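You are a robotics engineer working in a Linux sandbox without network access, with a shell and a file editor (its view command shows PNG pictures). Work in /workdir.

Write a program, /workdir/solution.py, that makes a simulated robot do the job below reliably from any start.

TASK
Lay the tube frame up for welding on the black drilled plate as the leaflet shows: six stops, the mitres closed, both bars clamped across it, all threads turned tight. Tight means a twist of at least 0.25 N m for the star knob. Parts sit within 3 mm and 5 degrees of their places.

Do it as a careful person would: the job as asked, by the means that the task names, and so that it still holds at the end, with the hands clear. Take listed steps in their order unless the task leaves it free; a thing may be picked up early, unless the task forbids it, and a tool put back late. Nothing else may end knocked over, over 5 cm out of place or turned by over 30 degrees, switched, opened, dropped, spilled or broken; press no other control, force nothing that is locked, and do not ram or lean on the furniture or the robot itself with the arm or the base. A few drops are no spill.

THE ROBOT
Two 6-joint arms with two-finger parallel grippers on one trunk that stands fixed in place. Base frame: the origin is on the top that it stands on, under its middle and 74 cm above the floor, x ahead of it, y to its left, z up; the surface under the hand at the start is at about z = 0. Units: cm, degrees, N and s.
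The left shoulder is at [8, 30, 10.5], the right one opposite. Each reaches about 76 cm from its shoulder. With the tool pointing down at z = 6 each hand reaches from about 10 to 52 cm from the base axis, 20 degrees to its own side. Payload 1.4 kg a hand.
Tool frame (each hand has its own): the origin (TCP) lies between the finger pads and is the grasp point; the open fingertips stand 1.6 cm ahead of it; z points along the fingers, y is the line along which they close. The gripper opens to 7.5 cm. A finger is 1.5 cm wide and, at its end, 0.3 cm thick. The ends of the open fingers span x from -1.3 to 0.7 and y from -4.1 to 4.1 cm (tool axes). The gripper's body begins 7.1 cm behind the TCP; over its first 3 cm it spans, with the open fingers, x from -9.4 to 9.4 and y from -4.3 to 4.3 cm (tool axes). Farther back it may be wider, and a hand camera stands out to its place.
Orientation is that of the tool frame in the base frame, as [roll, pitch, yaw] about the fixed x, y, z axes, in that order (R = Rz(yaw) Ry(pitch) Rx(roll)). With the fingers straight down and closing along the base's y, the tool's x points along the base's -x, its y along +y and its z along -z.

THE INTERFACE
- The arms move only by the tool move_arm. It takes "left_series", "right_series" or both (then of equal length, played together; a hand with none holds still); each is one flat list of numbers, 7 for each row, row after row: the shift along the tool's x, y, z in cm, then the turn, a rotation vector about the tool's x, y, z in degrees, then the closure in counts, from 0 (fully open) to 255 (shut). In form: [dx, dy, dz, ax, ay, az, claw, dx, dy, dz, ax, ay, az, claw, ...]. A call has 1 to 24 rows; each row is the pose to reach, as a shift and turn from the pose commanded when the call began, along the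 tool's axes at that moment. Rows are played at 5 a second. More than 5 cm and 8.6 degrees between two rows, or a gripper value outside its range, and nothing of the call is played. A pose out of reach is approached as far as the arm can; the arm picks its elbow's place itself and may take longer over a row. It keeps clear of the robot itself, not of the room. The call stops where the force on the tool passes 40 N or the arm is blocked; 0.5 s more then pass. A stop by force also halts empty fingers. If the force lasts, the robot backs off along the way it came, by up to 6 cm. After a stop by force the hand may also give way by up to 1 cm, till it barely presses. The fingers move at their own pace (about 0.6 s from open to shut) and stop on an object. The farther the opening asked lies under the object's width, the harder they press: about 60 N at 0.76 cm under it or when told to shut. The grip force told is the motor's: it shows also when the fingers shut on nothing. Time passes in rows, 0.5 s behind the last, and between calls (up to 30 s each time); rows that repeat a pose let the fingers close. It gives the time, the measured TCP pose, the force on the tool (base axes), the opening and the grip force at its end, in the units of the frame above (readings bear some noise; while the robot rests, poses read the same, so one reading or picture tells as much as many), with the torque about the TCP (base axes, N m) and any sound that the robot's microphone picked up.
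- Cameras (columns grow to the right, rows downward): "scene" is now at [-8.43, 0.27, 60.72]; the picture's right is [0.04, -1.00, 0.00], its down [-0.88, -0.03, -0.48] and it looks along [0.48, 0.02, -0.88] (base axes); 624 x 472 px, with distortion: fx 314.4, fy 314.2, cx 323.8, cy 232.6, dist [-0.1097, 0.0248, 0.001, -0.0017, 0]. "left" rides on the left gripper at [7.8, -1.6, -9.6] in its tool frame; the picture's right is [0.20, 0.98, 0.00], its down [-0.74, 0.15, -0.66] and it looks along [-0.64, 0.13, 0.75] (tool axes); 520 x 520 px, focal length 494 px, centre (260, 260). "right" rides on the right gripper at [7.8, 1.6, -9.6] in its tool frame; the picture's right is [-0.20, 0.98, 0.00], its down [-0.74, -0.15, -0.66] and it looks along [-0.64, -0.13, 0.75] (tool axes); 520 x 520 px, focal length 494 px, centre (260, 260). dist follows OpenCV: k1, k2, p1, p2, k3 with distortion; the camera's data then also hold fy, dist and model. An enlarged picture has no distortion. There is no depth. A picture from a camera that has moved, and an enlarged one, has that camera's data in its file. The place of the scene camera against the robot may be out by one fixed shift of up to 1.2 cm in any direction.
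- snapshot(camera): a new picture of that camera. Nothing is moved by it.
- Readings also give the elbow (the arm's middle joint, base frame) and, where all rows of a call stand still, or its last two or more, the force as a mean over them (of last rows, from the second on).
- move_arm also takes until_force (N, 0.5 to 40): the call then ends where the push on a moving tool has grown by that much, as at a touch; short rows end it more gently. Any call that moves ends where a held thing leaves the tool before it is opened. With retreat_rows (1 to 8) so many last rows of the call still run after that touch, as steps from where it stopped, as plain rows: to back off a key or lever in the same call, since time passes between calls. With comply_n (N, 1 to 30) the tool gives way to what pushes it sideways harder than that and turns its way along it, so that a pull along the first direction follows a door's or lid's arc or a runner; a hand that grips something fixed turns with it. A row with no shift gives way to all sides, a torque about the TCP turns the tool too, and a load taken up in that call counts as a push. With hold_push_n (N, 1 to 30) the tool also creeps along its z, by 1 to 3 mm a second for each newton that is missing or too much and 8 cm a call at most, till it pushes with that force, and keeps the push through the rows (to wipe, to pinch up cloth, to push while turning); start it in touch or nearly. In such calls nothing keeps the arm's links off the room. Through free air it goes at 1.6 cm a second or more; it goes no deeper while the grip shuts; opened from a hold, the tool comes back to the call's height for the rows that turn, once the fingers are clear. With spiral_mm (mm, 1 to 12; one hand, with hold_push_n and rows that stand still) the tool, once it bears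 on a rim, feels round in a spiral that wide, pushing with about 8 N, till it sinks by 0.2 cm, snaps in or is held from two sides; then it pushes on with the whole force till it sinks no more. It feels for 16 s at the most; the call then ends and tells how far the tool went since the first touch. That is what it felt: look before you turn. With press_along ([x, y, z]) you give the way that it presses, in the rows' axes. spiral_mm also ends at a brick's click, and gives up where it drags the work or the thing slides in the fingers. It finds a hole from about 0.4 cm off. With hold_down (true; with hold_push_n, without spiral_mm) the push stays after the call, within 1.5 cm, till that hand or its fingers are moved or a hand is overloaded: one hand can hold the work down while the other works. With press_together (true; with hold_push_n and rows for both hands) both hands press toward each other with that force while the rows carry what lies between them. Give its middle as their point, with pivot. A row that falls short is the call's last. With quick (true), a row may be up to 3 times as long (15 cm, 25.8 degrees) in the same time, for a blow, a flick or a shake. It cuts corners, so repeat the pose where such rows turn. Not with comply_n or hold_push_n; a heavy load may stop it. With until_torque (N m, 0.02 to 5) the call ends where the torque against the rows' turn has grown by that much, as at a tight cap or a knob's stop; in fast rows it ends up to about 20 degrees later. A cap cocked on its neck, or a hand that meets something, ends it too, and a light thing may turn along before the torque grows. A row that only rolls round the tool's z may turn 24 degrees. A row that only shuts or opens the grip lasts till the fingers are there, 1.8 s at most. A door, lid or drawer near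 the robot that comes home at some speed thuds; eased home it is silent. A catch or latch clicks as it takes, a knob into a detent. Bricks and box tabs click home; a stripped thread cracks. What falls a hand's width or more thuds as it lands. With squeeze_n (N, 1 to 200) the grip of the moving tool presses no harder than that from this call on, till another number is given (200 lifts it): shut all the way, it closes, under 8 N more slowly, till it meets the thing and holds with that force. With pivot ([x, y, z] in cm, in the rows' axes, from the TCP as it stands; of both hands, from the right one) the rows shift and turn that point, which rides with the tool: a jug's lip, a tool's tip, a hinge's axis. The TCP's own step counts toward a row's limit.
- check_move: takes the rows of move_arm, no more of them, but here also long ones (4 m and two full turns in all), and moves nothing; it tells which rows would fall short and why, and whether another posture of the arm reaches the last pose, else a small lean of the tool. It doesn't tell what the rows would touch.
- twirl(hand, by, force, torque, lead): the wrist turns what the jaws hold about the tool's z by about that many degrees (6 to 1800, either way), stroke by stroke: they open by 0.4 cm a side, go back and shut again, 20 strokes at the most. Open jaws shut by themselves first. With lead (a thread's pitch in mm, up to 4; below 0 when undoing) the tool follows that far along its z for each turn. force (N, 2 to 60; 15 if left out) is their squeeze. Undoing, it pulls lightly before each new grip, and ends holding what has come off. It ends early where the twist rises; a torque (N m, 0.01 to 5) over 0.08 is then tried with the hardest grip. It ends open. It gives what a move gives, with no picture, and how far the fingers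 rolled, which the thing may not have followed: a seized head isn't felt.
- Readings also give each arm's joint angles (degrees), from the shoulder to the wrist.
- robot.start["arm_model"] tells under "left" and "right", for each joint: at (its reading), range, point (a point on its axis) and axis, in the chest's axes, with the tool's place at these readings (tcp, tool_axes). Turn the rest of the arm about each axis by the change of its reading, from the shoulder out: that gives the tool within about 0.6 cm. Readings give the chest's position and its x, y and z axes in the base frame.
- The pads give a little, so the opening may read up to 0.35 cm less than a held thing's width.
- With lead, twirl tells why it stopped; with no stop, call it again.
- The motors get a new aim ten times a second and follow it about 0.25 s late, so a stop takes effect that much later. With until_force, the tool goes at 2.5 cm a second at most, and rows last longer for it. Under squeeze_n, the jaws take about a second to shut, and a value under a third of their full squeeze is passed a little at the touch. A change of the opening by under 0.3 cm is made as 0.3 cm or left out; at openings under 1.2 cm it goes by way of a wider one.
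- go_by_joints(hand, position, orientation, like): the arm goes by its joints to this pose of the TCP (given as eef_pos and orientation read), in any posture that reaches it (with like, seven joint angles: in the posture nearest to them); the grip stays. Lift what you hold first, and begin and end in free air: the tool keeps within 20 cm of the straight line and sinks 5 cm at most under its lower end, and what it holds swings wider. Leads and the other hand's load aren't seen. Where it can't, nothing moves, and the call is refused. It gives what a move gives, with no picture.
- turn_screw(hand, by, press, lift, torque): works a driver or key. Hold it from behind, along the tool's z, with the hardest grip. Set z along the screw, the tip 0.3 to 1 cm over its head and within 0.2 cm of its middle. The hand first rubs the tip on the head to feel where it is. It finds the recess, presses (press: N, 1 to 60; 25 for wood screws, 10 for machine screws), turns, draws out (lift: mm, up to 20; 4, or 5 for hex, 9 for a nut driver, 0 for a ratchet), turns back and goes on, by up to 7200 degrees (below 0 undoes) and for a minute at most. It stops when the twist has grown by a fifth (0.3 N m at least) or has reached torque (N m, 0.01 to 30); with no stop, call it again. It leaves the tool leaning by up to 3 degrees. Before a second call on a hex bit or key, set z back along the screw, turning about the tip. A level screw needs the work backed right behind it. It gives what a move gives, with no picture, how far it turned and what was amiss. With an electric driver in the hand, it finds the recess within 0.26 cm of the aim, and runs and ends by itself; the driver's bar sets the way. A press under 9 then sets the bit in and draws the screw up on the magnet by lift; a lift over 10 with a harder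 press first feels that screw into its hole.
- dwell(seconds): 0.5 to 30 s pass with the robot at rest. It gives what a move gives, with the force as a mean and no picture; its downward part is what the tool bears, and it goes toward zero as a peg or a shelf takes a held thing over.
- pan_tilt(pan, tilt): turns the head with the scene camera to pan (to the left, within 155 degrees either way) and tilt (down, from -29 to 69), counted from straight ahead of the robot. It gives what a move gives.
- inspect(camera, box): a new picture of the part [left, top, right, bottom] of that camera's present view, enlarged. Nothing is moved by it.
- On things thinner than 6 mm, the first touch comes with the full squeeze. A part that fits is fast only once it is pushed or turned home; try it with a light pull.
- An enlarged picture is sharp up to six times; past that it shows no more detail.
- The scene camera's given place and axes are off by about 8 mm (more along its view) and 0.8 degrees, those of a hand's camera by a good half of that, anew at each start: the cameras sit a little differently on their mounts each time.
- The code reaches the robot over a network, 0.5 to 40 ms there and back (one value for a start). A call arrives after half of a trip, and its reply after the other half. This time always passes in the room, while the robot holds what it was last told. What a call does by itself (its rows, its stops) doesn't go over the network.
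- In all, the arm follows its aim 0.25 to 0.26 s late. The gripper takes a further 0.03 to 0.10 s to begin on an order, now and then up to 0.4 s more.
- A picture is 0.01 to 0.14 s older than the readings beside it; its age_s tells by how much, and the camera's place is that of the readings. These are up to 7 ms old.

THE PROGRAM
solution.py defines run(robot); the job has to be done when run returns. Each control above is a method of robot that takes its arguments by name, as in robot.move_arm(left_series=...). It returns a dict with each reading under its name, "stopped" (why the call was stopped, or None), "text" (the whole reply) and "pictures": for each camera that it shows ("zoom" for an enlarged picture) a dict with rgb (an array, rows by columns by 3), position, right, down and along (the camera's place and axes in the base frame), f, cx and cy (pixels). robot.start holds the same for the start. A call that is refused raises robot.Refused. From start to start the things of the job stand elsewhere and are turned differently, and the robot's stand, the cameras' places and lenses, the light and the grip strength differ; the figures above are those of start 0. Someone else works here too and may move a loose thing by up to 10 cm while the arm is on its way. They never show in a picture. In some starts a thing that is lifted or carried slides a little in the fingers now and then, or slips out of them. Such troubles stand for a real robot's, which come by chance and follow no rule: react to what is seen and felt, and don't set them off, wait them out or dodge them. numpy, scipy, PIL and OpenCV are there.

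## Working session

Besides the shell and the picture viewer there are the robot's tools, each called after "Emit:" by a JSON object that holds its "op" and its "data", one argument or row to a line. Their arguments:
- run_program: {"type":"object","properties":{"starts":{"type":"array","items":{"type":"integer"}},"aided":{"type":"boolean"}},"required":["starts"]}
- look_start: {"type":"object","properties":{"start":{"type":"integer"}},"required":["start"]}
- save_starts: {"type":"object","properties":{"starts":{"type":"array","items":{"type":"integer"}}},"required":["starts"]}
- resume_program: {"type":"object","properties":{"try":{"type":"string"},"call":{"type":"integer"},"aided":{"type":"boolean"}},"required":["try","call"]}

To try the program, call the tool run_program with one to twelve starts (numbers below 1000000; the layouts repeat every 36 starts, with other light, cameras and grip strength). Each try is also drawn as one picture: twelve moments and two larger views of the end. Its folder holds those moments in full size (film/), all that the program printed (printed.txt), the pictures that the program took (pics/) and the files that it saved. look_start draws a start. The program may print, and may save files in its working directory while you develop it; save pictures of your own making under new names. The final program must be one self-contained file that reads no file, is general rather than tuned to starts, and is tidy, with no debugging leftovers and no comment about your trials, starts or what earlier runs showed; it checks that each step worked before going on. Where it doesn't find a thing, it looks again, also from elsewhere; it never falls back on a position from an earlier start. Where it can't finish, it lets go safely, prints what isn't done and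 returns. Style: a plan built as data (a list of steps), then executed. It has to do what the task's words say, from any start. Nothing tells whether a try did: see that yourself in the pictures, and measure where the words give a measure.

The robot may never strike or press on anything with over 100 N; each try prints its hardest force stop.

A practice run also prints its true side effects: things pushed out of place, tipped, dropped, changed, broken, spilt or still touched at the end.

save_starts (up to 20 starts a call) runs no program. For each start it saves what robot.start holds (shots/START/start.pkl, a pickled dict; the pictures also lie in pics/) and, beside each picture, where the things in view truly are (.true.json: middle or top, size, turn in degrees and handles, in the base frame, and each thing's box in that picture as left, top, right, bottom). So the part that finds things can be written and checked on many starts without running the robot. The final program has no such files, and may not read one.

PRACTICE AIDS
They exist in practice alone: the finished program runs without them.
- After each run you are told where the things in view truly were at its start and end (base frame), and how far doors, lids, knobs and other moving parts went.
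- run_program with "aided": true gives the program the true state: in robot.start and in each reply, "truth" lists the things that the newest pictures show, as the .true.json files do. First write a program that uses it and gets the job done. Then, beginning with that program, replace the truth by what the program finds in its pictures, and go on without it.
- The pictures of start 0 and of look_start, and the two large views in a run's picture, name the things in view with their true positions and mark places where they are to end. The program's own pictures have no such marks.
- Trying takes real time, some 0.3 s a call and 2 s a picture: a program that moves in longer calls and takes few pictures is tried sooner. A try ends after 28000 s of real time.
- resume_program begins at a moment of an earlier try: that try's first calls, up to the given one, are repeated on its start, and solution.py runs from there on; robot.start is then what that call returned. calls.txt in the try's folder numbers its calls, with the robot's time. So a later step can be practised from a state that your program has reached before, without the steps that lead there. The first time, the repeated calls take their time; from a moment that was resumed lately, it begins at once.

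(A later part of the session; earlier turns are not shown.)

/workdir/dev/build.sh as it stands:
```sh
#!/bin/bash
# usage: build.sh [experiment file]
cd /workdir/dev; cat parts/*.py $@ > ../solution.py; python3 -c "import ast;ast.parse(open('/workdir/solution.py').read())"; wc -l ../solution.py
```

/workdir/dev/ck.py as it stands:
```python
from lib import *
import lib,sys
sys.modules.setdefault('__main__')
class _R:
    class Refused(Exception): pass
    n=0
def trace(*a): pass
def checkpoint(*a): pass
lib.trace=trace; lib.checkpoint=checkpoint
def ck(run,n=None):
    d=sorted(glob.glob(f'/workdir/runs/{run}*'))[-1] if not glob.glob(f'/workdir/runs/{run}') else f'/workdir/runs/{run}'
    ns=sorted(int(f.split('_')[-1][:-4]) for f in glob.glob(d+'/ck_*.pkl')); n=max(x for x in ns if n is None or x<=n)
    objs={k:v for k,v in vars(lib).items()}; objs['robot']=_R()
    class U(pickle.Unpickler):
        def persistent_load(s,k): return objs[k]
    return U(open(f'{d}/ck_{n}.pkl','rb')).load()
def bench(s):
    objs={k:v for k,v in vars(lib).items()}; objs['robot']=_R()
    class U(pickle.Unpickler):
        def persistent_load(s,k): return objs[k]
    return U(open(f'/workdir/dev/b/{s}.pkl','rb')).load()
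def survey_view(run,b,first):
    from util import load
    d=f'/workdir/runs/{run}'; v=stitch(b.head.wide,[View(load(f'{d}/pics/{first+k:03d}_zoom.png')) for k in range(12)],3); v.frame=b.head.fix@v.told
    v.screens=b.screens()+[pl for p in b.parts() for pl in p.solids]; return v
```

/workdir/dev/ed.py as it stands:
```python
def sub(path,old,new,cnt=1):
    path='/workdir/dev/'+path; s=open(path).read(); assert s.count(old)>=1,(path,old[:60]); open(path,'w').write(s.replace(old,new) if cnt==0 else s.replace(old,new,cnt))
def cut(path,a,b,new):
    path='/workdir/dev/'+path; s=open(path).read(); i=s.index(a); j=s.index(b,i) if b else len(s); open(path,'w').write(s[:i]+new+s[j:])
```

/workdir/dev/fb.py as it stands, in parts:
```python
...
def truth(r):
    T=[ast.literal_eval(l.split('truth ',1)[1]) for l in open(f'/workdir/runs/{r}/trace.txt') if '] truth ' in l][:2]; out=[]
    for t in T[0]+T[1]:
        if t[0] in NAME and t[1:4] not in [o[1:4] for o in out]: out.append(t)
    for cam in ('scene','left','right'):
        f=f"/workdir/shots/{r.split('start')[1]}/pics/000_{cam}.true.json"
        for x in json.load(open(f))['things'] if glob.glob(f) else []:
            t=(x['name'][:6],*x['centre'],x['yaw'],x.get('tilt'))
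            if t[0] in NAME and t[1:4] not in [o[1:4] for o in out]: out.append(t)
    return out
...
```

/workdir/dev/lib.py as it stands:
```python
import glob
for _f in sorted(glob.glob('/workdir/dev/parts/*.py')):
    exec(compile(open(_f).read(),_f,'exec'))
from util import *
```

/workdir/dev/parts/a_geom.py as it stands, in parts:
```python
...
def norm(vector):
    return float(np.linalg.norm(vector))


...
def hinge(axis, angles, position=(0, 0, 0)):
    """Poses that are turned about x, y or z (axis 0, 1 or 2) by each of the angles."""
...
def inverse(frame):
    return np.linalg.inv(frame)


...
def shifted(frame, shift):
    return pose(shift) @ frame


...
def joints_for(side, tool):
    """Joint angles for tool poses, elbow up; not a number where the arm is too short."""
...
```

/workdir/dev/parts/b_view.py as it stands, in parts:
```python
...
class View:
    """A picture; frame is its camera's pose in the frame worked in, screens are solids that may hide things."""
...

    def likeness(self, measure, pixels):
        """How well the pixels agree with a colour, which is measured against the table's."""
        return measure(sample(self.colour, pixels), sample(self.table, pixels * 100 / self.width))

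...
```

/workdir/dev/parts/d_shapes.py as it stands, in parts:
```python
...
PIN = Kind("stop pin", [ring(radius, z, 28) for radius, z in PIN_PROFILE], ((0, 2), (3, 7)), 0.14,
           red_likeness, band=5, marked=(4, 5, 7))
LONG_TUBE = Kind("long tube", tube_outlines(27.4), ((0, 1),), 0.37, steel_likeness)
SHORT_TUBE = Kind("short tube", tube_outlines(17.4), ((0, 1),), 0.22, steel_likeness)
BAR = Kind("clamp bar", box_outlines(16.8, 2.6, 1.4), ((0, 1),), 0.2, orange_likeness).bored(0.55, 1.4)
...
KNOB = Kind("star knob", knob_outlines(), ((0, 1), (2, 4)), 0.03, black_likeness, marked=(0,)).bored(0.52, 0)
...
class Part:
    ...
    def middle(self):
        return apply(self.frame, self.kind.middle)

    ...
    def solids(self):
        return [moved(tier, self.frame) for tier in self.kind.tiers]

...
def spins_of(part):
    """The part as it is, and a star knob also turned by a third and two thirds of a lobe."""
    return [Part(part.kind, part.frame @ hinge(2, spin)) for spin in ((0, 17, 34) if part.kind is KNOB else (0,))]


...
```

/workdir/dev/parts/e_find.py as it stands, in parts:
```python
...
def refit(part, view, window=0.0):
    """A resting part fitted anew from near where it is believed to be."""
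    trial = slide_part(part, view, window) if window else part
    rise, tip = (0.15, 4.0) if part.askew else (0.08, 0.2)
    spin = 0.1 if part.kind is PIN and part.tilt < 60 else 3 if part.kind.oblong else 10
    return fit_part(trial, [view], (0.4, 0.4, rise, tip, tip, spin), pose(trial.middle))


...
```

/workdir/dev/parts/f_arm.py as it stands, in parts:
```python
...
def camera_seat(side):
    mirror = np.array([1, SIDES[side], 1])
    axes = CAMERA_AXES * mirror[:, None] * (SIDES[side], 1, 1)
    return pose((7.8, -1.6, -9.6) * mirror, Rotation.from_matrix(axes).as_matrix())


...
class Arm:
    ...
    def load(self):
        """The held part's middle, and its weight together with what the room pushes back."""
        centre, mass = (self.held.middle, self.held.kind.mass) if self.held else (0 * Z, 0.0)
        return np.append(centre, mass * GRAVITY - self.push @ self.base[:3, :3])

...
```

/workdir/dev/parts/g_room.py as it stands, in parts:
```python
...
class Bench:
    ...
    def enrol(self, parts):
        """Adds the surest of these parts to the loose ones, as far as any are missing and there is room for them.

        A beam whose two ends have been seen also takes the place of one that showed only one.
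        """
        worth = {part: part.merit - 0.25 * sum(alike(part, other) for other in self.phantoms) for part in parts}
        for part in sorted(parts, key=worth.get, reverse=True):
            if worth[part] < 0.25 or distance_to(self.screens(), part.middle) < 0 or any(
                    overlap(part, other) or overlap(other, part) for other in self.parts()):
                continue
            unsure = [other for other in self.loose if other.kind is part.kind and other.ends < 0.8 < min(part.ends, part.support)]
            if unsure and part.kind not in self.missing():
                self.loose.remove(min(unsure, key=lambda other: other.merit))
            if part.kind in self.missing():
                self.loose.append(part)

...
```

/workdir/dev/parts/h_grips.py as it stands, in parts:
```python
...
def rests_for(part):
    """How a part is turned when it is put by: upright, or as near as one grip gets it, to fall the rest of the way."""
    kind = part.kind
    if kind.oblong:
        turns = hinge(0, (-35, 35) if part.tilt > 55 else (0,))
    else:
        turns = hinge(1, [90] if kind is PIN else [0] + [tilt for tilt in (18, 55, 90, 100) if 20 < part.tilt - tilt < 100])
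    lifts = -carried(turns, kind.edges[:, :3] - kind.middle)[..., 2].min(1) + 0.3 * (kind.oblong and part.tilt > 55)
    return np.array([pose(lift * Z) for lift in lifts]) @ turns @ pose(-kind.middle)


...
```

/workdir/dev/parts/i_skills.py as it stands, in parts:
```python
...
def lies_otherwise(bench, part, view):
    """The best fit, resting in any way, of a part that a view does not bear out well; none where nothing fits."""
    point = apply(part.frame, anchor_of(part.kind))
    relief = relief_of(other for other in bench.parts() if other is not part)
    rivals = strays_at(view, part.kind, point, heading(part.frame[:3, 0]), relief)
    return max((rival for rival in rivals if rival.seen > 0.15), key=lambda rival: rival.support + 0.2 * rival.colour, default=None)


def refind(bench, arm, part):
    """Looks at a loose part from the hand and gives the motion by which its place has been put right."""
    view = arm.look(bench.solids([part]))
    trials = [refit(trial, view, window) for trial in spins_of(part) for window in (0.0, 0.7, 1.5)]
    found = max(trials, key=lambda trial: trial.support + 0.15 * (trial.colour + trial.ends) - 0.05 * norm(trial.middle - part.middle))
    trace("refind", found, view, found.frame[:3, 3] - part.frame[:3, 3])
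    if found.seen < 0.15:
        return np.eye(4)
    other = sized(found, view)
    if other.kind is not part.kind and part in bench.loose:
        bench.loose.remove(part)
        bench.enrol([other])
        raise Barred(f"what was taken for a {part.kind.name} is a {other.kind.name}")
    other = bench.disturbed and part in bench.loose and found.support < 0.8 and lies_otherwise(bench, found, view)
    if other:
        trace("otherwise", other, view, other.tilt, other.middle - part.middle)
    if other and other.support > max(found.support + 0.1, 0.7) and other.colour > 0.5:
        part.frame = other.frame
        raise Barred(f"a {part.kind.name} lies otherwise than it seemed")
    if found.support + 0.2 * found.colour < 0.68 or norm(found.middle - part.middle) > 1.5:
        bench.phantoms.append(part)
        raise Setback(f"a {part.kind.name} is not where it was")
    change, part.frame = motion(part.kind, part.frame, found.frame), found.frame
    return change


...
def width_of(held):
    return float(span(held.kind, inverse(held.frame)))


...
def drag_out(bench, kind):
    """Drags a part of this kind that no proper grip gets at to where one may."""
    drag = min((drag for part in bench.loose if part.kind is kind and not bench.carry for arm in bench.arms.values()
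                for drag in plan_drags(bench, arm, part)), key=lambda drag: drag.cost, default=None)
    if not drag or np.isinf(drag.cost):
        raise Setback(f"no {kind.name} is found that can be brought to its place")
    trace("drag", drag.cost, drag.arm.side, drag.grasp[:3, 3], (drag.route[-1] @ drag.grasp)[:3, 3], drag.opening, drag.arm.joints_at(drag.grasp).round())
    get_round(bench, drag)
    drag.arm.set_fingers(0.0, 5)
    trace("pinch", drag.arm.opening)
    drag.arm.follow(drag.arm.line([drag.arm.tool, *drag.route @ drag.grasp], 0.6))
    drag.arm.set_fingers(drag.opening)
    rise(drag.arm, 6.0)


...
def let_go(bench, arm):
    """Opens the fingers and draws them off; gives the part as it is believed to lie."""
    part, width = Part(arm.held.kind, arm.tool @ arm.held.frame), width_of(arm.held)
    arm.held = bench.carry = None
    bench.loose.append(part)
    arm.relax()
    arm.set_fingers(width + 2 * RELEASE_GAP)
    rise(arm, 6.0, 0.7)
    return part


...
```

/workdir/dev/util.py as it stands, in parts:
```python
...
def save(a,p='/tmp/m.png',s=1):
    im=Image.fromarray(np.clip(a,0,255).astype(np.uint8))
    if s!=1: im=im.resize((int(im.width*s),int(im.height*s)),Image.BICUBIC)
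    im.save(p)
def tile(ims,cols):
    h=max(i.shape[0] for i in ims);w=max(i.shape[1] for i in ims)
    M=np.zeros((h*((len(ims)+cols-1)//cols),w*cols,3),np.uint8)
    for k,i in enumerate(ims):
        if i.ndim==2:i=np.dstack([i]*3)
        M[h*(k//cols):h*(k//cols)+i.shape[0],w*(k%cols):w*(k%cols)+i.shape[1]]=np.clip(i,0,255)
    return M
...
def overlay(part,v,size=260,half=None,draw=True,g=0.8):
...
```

View /tmp/m.png

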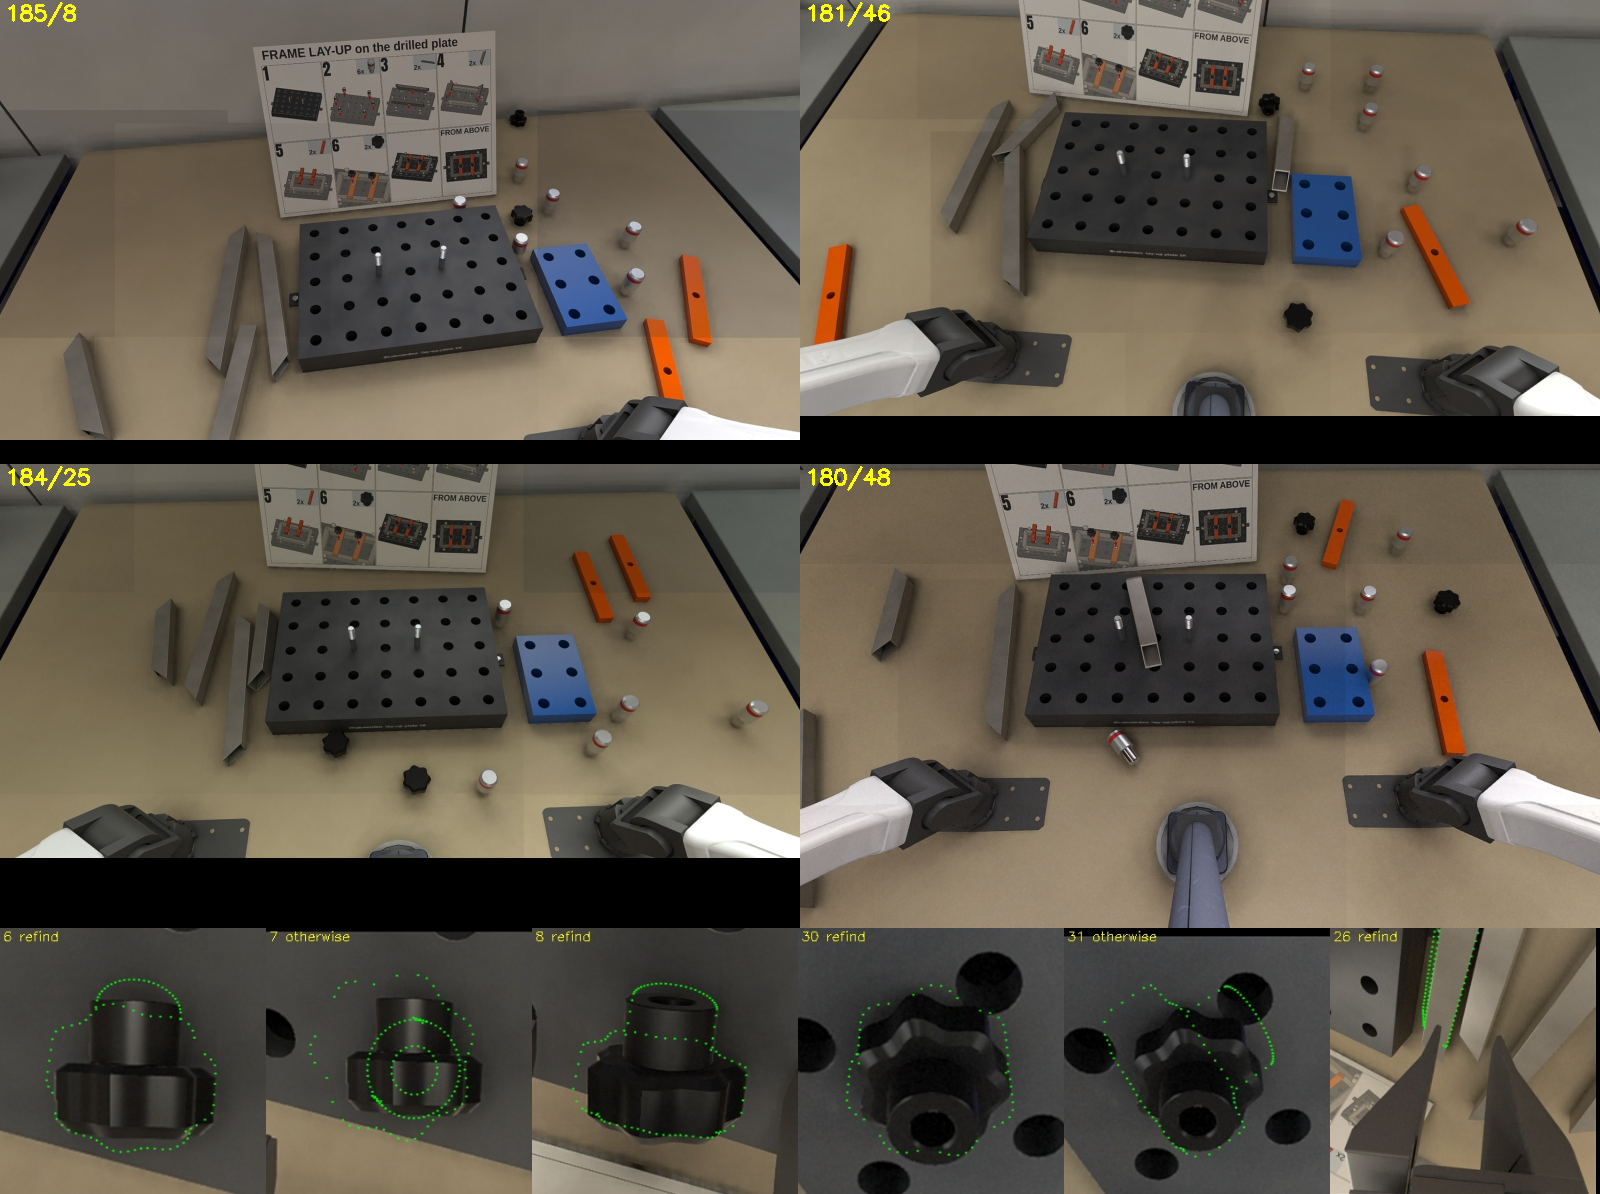

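```bash
cd /workdir/dev; python3 - <<'EOF'
from ed import *
sub('parts/g_room.py','''        worth = {part: part.merit - 0.25 * sum(''','''        worth = {part: part.merit - 0.25 * sum(''')
sub('parts/i_skills.py','''    part, width = Part(arm.held.kind, arm.tool @ arm.held.frame), width_of(arm.held)
''','''    part, width = Part(arm.held.kind, arm.tool @ arm.held.frame, support=0.85, colour=1, seen=1), width_of(arm.held)
''')
sub('parts/b_view.py','''    def likeness(self, measure, pixels):''','''    def reduced(self, times):
        """The same view with fewer pixels and less grain."""
        small = View.__new__(View)
        small.rgb = cv2.resize(self.rgb, None, fx=1 / times, fy=1 / times, interpolation=cv2.INTER_AREA)
        small.height, small.width = small.rgb.shape[:2]
        small.focal, small.centre = self.focal / times, (self.centre + 0.5) / times - 0.5
        small.lens, small.frame, small.screens = self.lens, self.frame, self.screens
        return small

    def likeness(self, measure, pixels):''')
sub('parts/h_grips.py','''hinge(0, (-35, 35) if part.tilt > 55 else (0,))''','''hinge(0, (-90, -35, 35, 90) if part.tilt > 55 else (0,))''')
sub('parts/h_grips.py','''(18, 55, 90, 100) if 20 < part.tilt - tilt < 100]''','''(18, 55, 90, 100, 180) if -10 < part.tilt - tilt < 100]''')
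sub('parts/i_skills.py','''    if not drag or np.isinf(drag.cost):
''','''    if not drag or np.isinf(drag.cost):
        bench.phantoms += [part for part in bench.loose if part.kind is kind]
''')
EOF
cat > hv.py <<'EOF'
from ck import *
import re,os,time
def hand_view(run,call,b):
    d=f'/workdir/runs/{run}'; calls=[l.split() for l in open(d+'/calls.txt') if l[:1].isdigit()]
    pics=sorted(glob.glob(d+'/pics/*.json'),key=lambda f:int(os.path.basename(f).split('_')[0])); pics=[p for p in pics if 'true' not in p]
    return d,calls,pics
if __name__=='__main__':
    d,calls,pics=hand_view('049_start195',0,None); print(calls[116:126]); print([os.path.basename(p) for p in pics if 100<int(os.path.basename(p).split('_')[0])<150 and 'zoom' not in p])
EOF
python3 hv.py; grep -c otherwise /workdir/runs/049*/trace.txt | tr '\n' ' ' | sed 's#/workdir/runs/049_start##g;s#/trace.txt##g'; echo; grep -h "refind star" /workdir/runs/049*/trace.txt | awk '{print $6}' | sort | uniq -c | awk '{printf "%s:%s ",$2,$1}'
```

```text
[['117', '239.8', 's', 'inspect'], ['118', '239.8', 's', 'inspect'], ['119', '271.3', 's', 'move_arm'], ['120', '276.7', 's', 'move_arm'], ['121', '282.0', 's', 'move_arm'], ['122', '283.4', 's', 'move_arm'], ['123', '283.4', 's', 'snapshot'], ['124', '289.0', 's', 'check_move'], ['125', '289.8', 's', 'move_arm'], ['126', '293.1', 's', 'move_arm']]
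['101_right.json', '104_right.json', '107_right.json', '110_right.json', '115_right.json', '128_scene.json', '148_left.json']
180:5 181:0 184:8 185:1 186:9 187:2 188:2 190:2 195:2 196:21 205:0 207:10 
s0.43:1 s0.58:1 s0.60:2 s0.68:1 s0.74:1 s0.77:1 s0.80:1 s0.81:1 s0.83:1 s0.85:4 s0.86:1 s0.87:3 s0.88:4 s0.89:1 s0.90:2 s0.91:7 s0.92:6 s0.93:5 s0.94:12 s0.95:11 s0.96:12 s0.97:6 s0.98:12 s0.99:8 s1.00:5 
```

```bash
cd /workdir/dev; cat > hv.py <<'EOF'
from ck import *
import re,os,time,ast
NAMES={'stop':PIN,'long':LONG_TUBE,'short':SHORT_TUBE,'clamp':BAR,'star':KNOB}
def hand_view(run,call,b):
    d=f'/workdir/runs/{run}'; snaps=[int(l.split()[0]) for l in open(d+'/calls.txt') if 'snapshot' in l]
    pics=sorted([p for p in glob.glob(d+'/pics/*.png') if 'zoom' not in p and not os.path.basename(p).startswith('000')],key=lambda f:int(os.path.basename(f).split('_')[0]))
    assert len(snaps)==len(pics),(len(snaps),len(pics))
    f=pics[snaps.index(call)]; v=View(load(f)); arm=b.arms['left' if 'left' in f else 'right']
    arm.q=joints_for(arm.side,v.told@inverse(camera_seat(arm.side))); arm.held=None; v.frame=arm.camera; return v,arm
if __name__=='__main__':
  ims=[]
  for run,call,kind,mid in eval(sys.argv[1]):
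    run=f'049_start{run}'; b=ck(run,call); v,arm=hand_view(run,call,b); kind=NAMES[kind]
    old=min([p for p in b.loose if p.kind is kind],key=lambda p:norm(p.middle-mid)); b.loose=[p for p in b.loose if p is not old]
    old=Part(kind,shifted(old.frame,mid-old.middle)); arm.opening=6.5; v.screens=b.solids()+arm.solids()[:2]
    out=f'{run[-3:]}/{call}'
    for k in (1,2,3,4):
        s=v.reduced(k) if k>1 else v; t0=time.time()
        f=max((refit(t,s,w) for t in spins_of(old) for w in (0,0.7,1.5)),key=lambda p:p.support); o=lies_otherwise(b,f,s)
        fine=refit(o,v) if o else None
        out+=f' | {k}: {f.support:.2f} '+(f'{o.support:.2f} t{o.tilt:.0f} z{o.middle[2]:.1f} fine {fine.support:.2f}' if o else '-')
        if o and k>1: ims.append(overlay(fine,v,200))
    print(out,flush=True)
  save(tile(ims,6))
EOF
OMP_NUM_THREADS=1 python3 hv.py "[(195,123,'star',(8.45,-10.23,6.32)),(195,127,'star',(8.45,-10.23,6.32)),(188,340,'star',(5.97,-8.41,5.99))]"; for s in 196 186 207 180; do grep -B1 otherwise /workdir/runs/049_start$s/trace.txt | grep -v "^--" | cut -c1-90 | head -6; done
```

```text
195/123 | 1: 0.62 0.91 t66 z6.1 fine 0.84 | 2: 0.60 0.93 t65 z6.1 fine 0.88 | 3: 0.66 0.88 t66 z6.1 fine 0.87 | 4: 0.59 0.81 t66 z6.1 fine 0.84
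195/127 | 1: 0.61 0.77 t59 z6.2 fine 0.79 | 2: 0.67 0.79 t58 z6.1 fine 0.79 | 3: 0.72 0.80 t58 z6.1 fine 0.74 | 4: 0.74 0.79 t57 z6.1 fine 0.65
188/340 | 1: 0.89 0.90 t178 z5.9 fine 0.91 | 2: 0.85 0.84 t178 z5.9 fine 0.90 | 3: 0.85 0.88 t179 z5.9 fine 0.89 | 4: 0.91 0.87 t179 z5.9 fine 0.88
[359] sized short  m0.19 s0.31 c0.75 v0.49 0.50 (np.float64(0.15), 0.38, np.float64(0.5)) 
[359] otherwise short  m0.40 s0.62 c0.98 v0.41 #31 71.31 [-3.68  3.56  3.19]
[382] sized short  m0.13 s0.20 c0.72 v0.81 0.50 (np.float64(0.29), 0.53, np.float64(0.5)) 
[382] otherwise short  m0.34 s0.51 c0.85 v0.56 #34 71.57 [-5.66  5.31  3.32]
[406] sized short  m0.20 s0.30 c0.77 v0.66 0.50 (np.float64(0.1), 0.5, np.float64(0.5)) (n
[406] otherwise short  m0.39 s0.55 c0.98 v0.54 #37 67.46 [-3.79  3.38  3.11]
[206] sized short  m0.34 s0.50 c0.98 v0.57 0.50 (np.float64(0.39), 0.77, np.float64(0.5)) 
[206] otherwise short  m0.24 s0.42 c0.73 v0.36 #13 60.50 [-3.91  1.15  2.78]
[210] sized short  m0.57 s0.71 c0.99 v0.70 0.75 (np.float64(0.64), 0.74, np.float64(0.46))
[210] otherwise short  m0.36 s0.57 c0.98 v0.45 #15 63.82 [-3.39 -0.5   2.95]
[237] sized short  m0.32 s0.50 c0.97 v0.42 0.50 (np.float64(0.52), 0.99, np.float64(0.5)) 
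[237] otherwise short  m0.53 s0.74 c0.91 v0.50 #18 22.84 [0.02 1.34 2.56]
[240] refind clamp  m0.59 s0.73 c0.98 v0.70 #19 [-1.02 -0.56 -0.09]
[240] otherwise clamp  m0.68 s0.90 c0.98 v0.48 #20 97.11 [-4.61 -0.32  2.5 ]
[240] BARRED a clamp bar lies otherwise than it seemed
[247] refind clamp  m0.42 s0.60 c0.75 v0.83 #22 [-0.06  0.13  0.06]
[247] otherwise clamp  m0.56 s0.75 c0.83 v0.56 #23 31.65 [-4.22  0.89  0.15]
[247] BARRED a clamp bar lies otherwise than it seemed
[121] refind star k m0.77 s0.77 c1.00 v1.00 #6 [-0.14 -0.02 -0.13]
[121] otherwise star k m0.78 s0.78 c0.96 v1.00 #7 176.79 [-0.62  0.75  1.43]
[310] refind clamp  m0.01 s0.10 c0.01 v0.79 #30 [ 0.21  1.08 -0.01]
[310] otherwise clamp  m0.22 s0.55 c0.50 v0.26 #31 58.98 [3.54 1.77 2.26]
[338] refind clamp  m0.40 s0.61 c0.84 v0.48 #33 [ 0.49 -0.6  -0.07]
[338] otherwise clamp  m0.60 s0.90 c0.89 v0.55 #34 10.73 [ 1.18 -0.67 -0.14]
```

View /tmp/m.png

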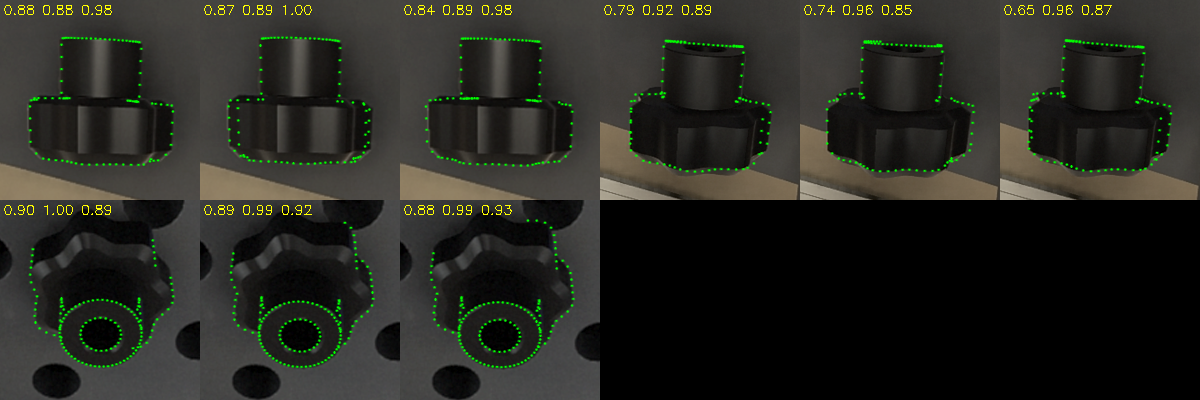

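```bash
cd /workdir/dev; python3 - <<'EOF'
from ed import *
cut('parts/b_view.py','    def reduced(','    def likeness(','')
sub('parts/i_skills.py','found.support < 0.8 and lies_otherwise(bench, found, view)','found.support < 0.8 and lies_otherwise(bench, part, view)')
EOF
./build.sh harness.py expA.py; rm -rf parts_bak10; cp -r parts parts_bak10
```

```text
2996 ../solution.py
```

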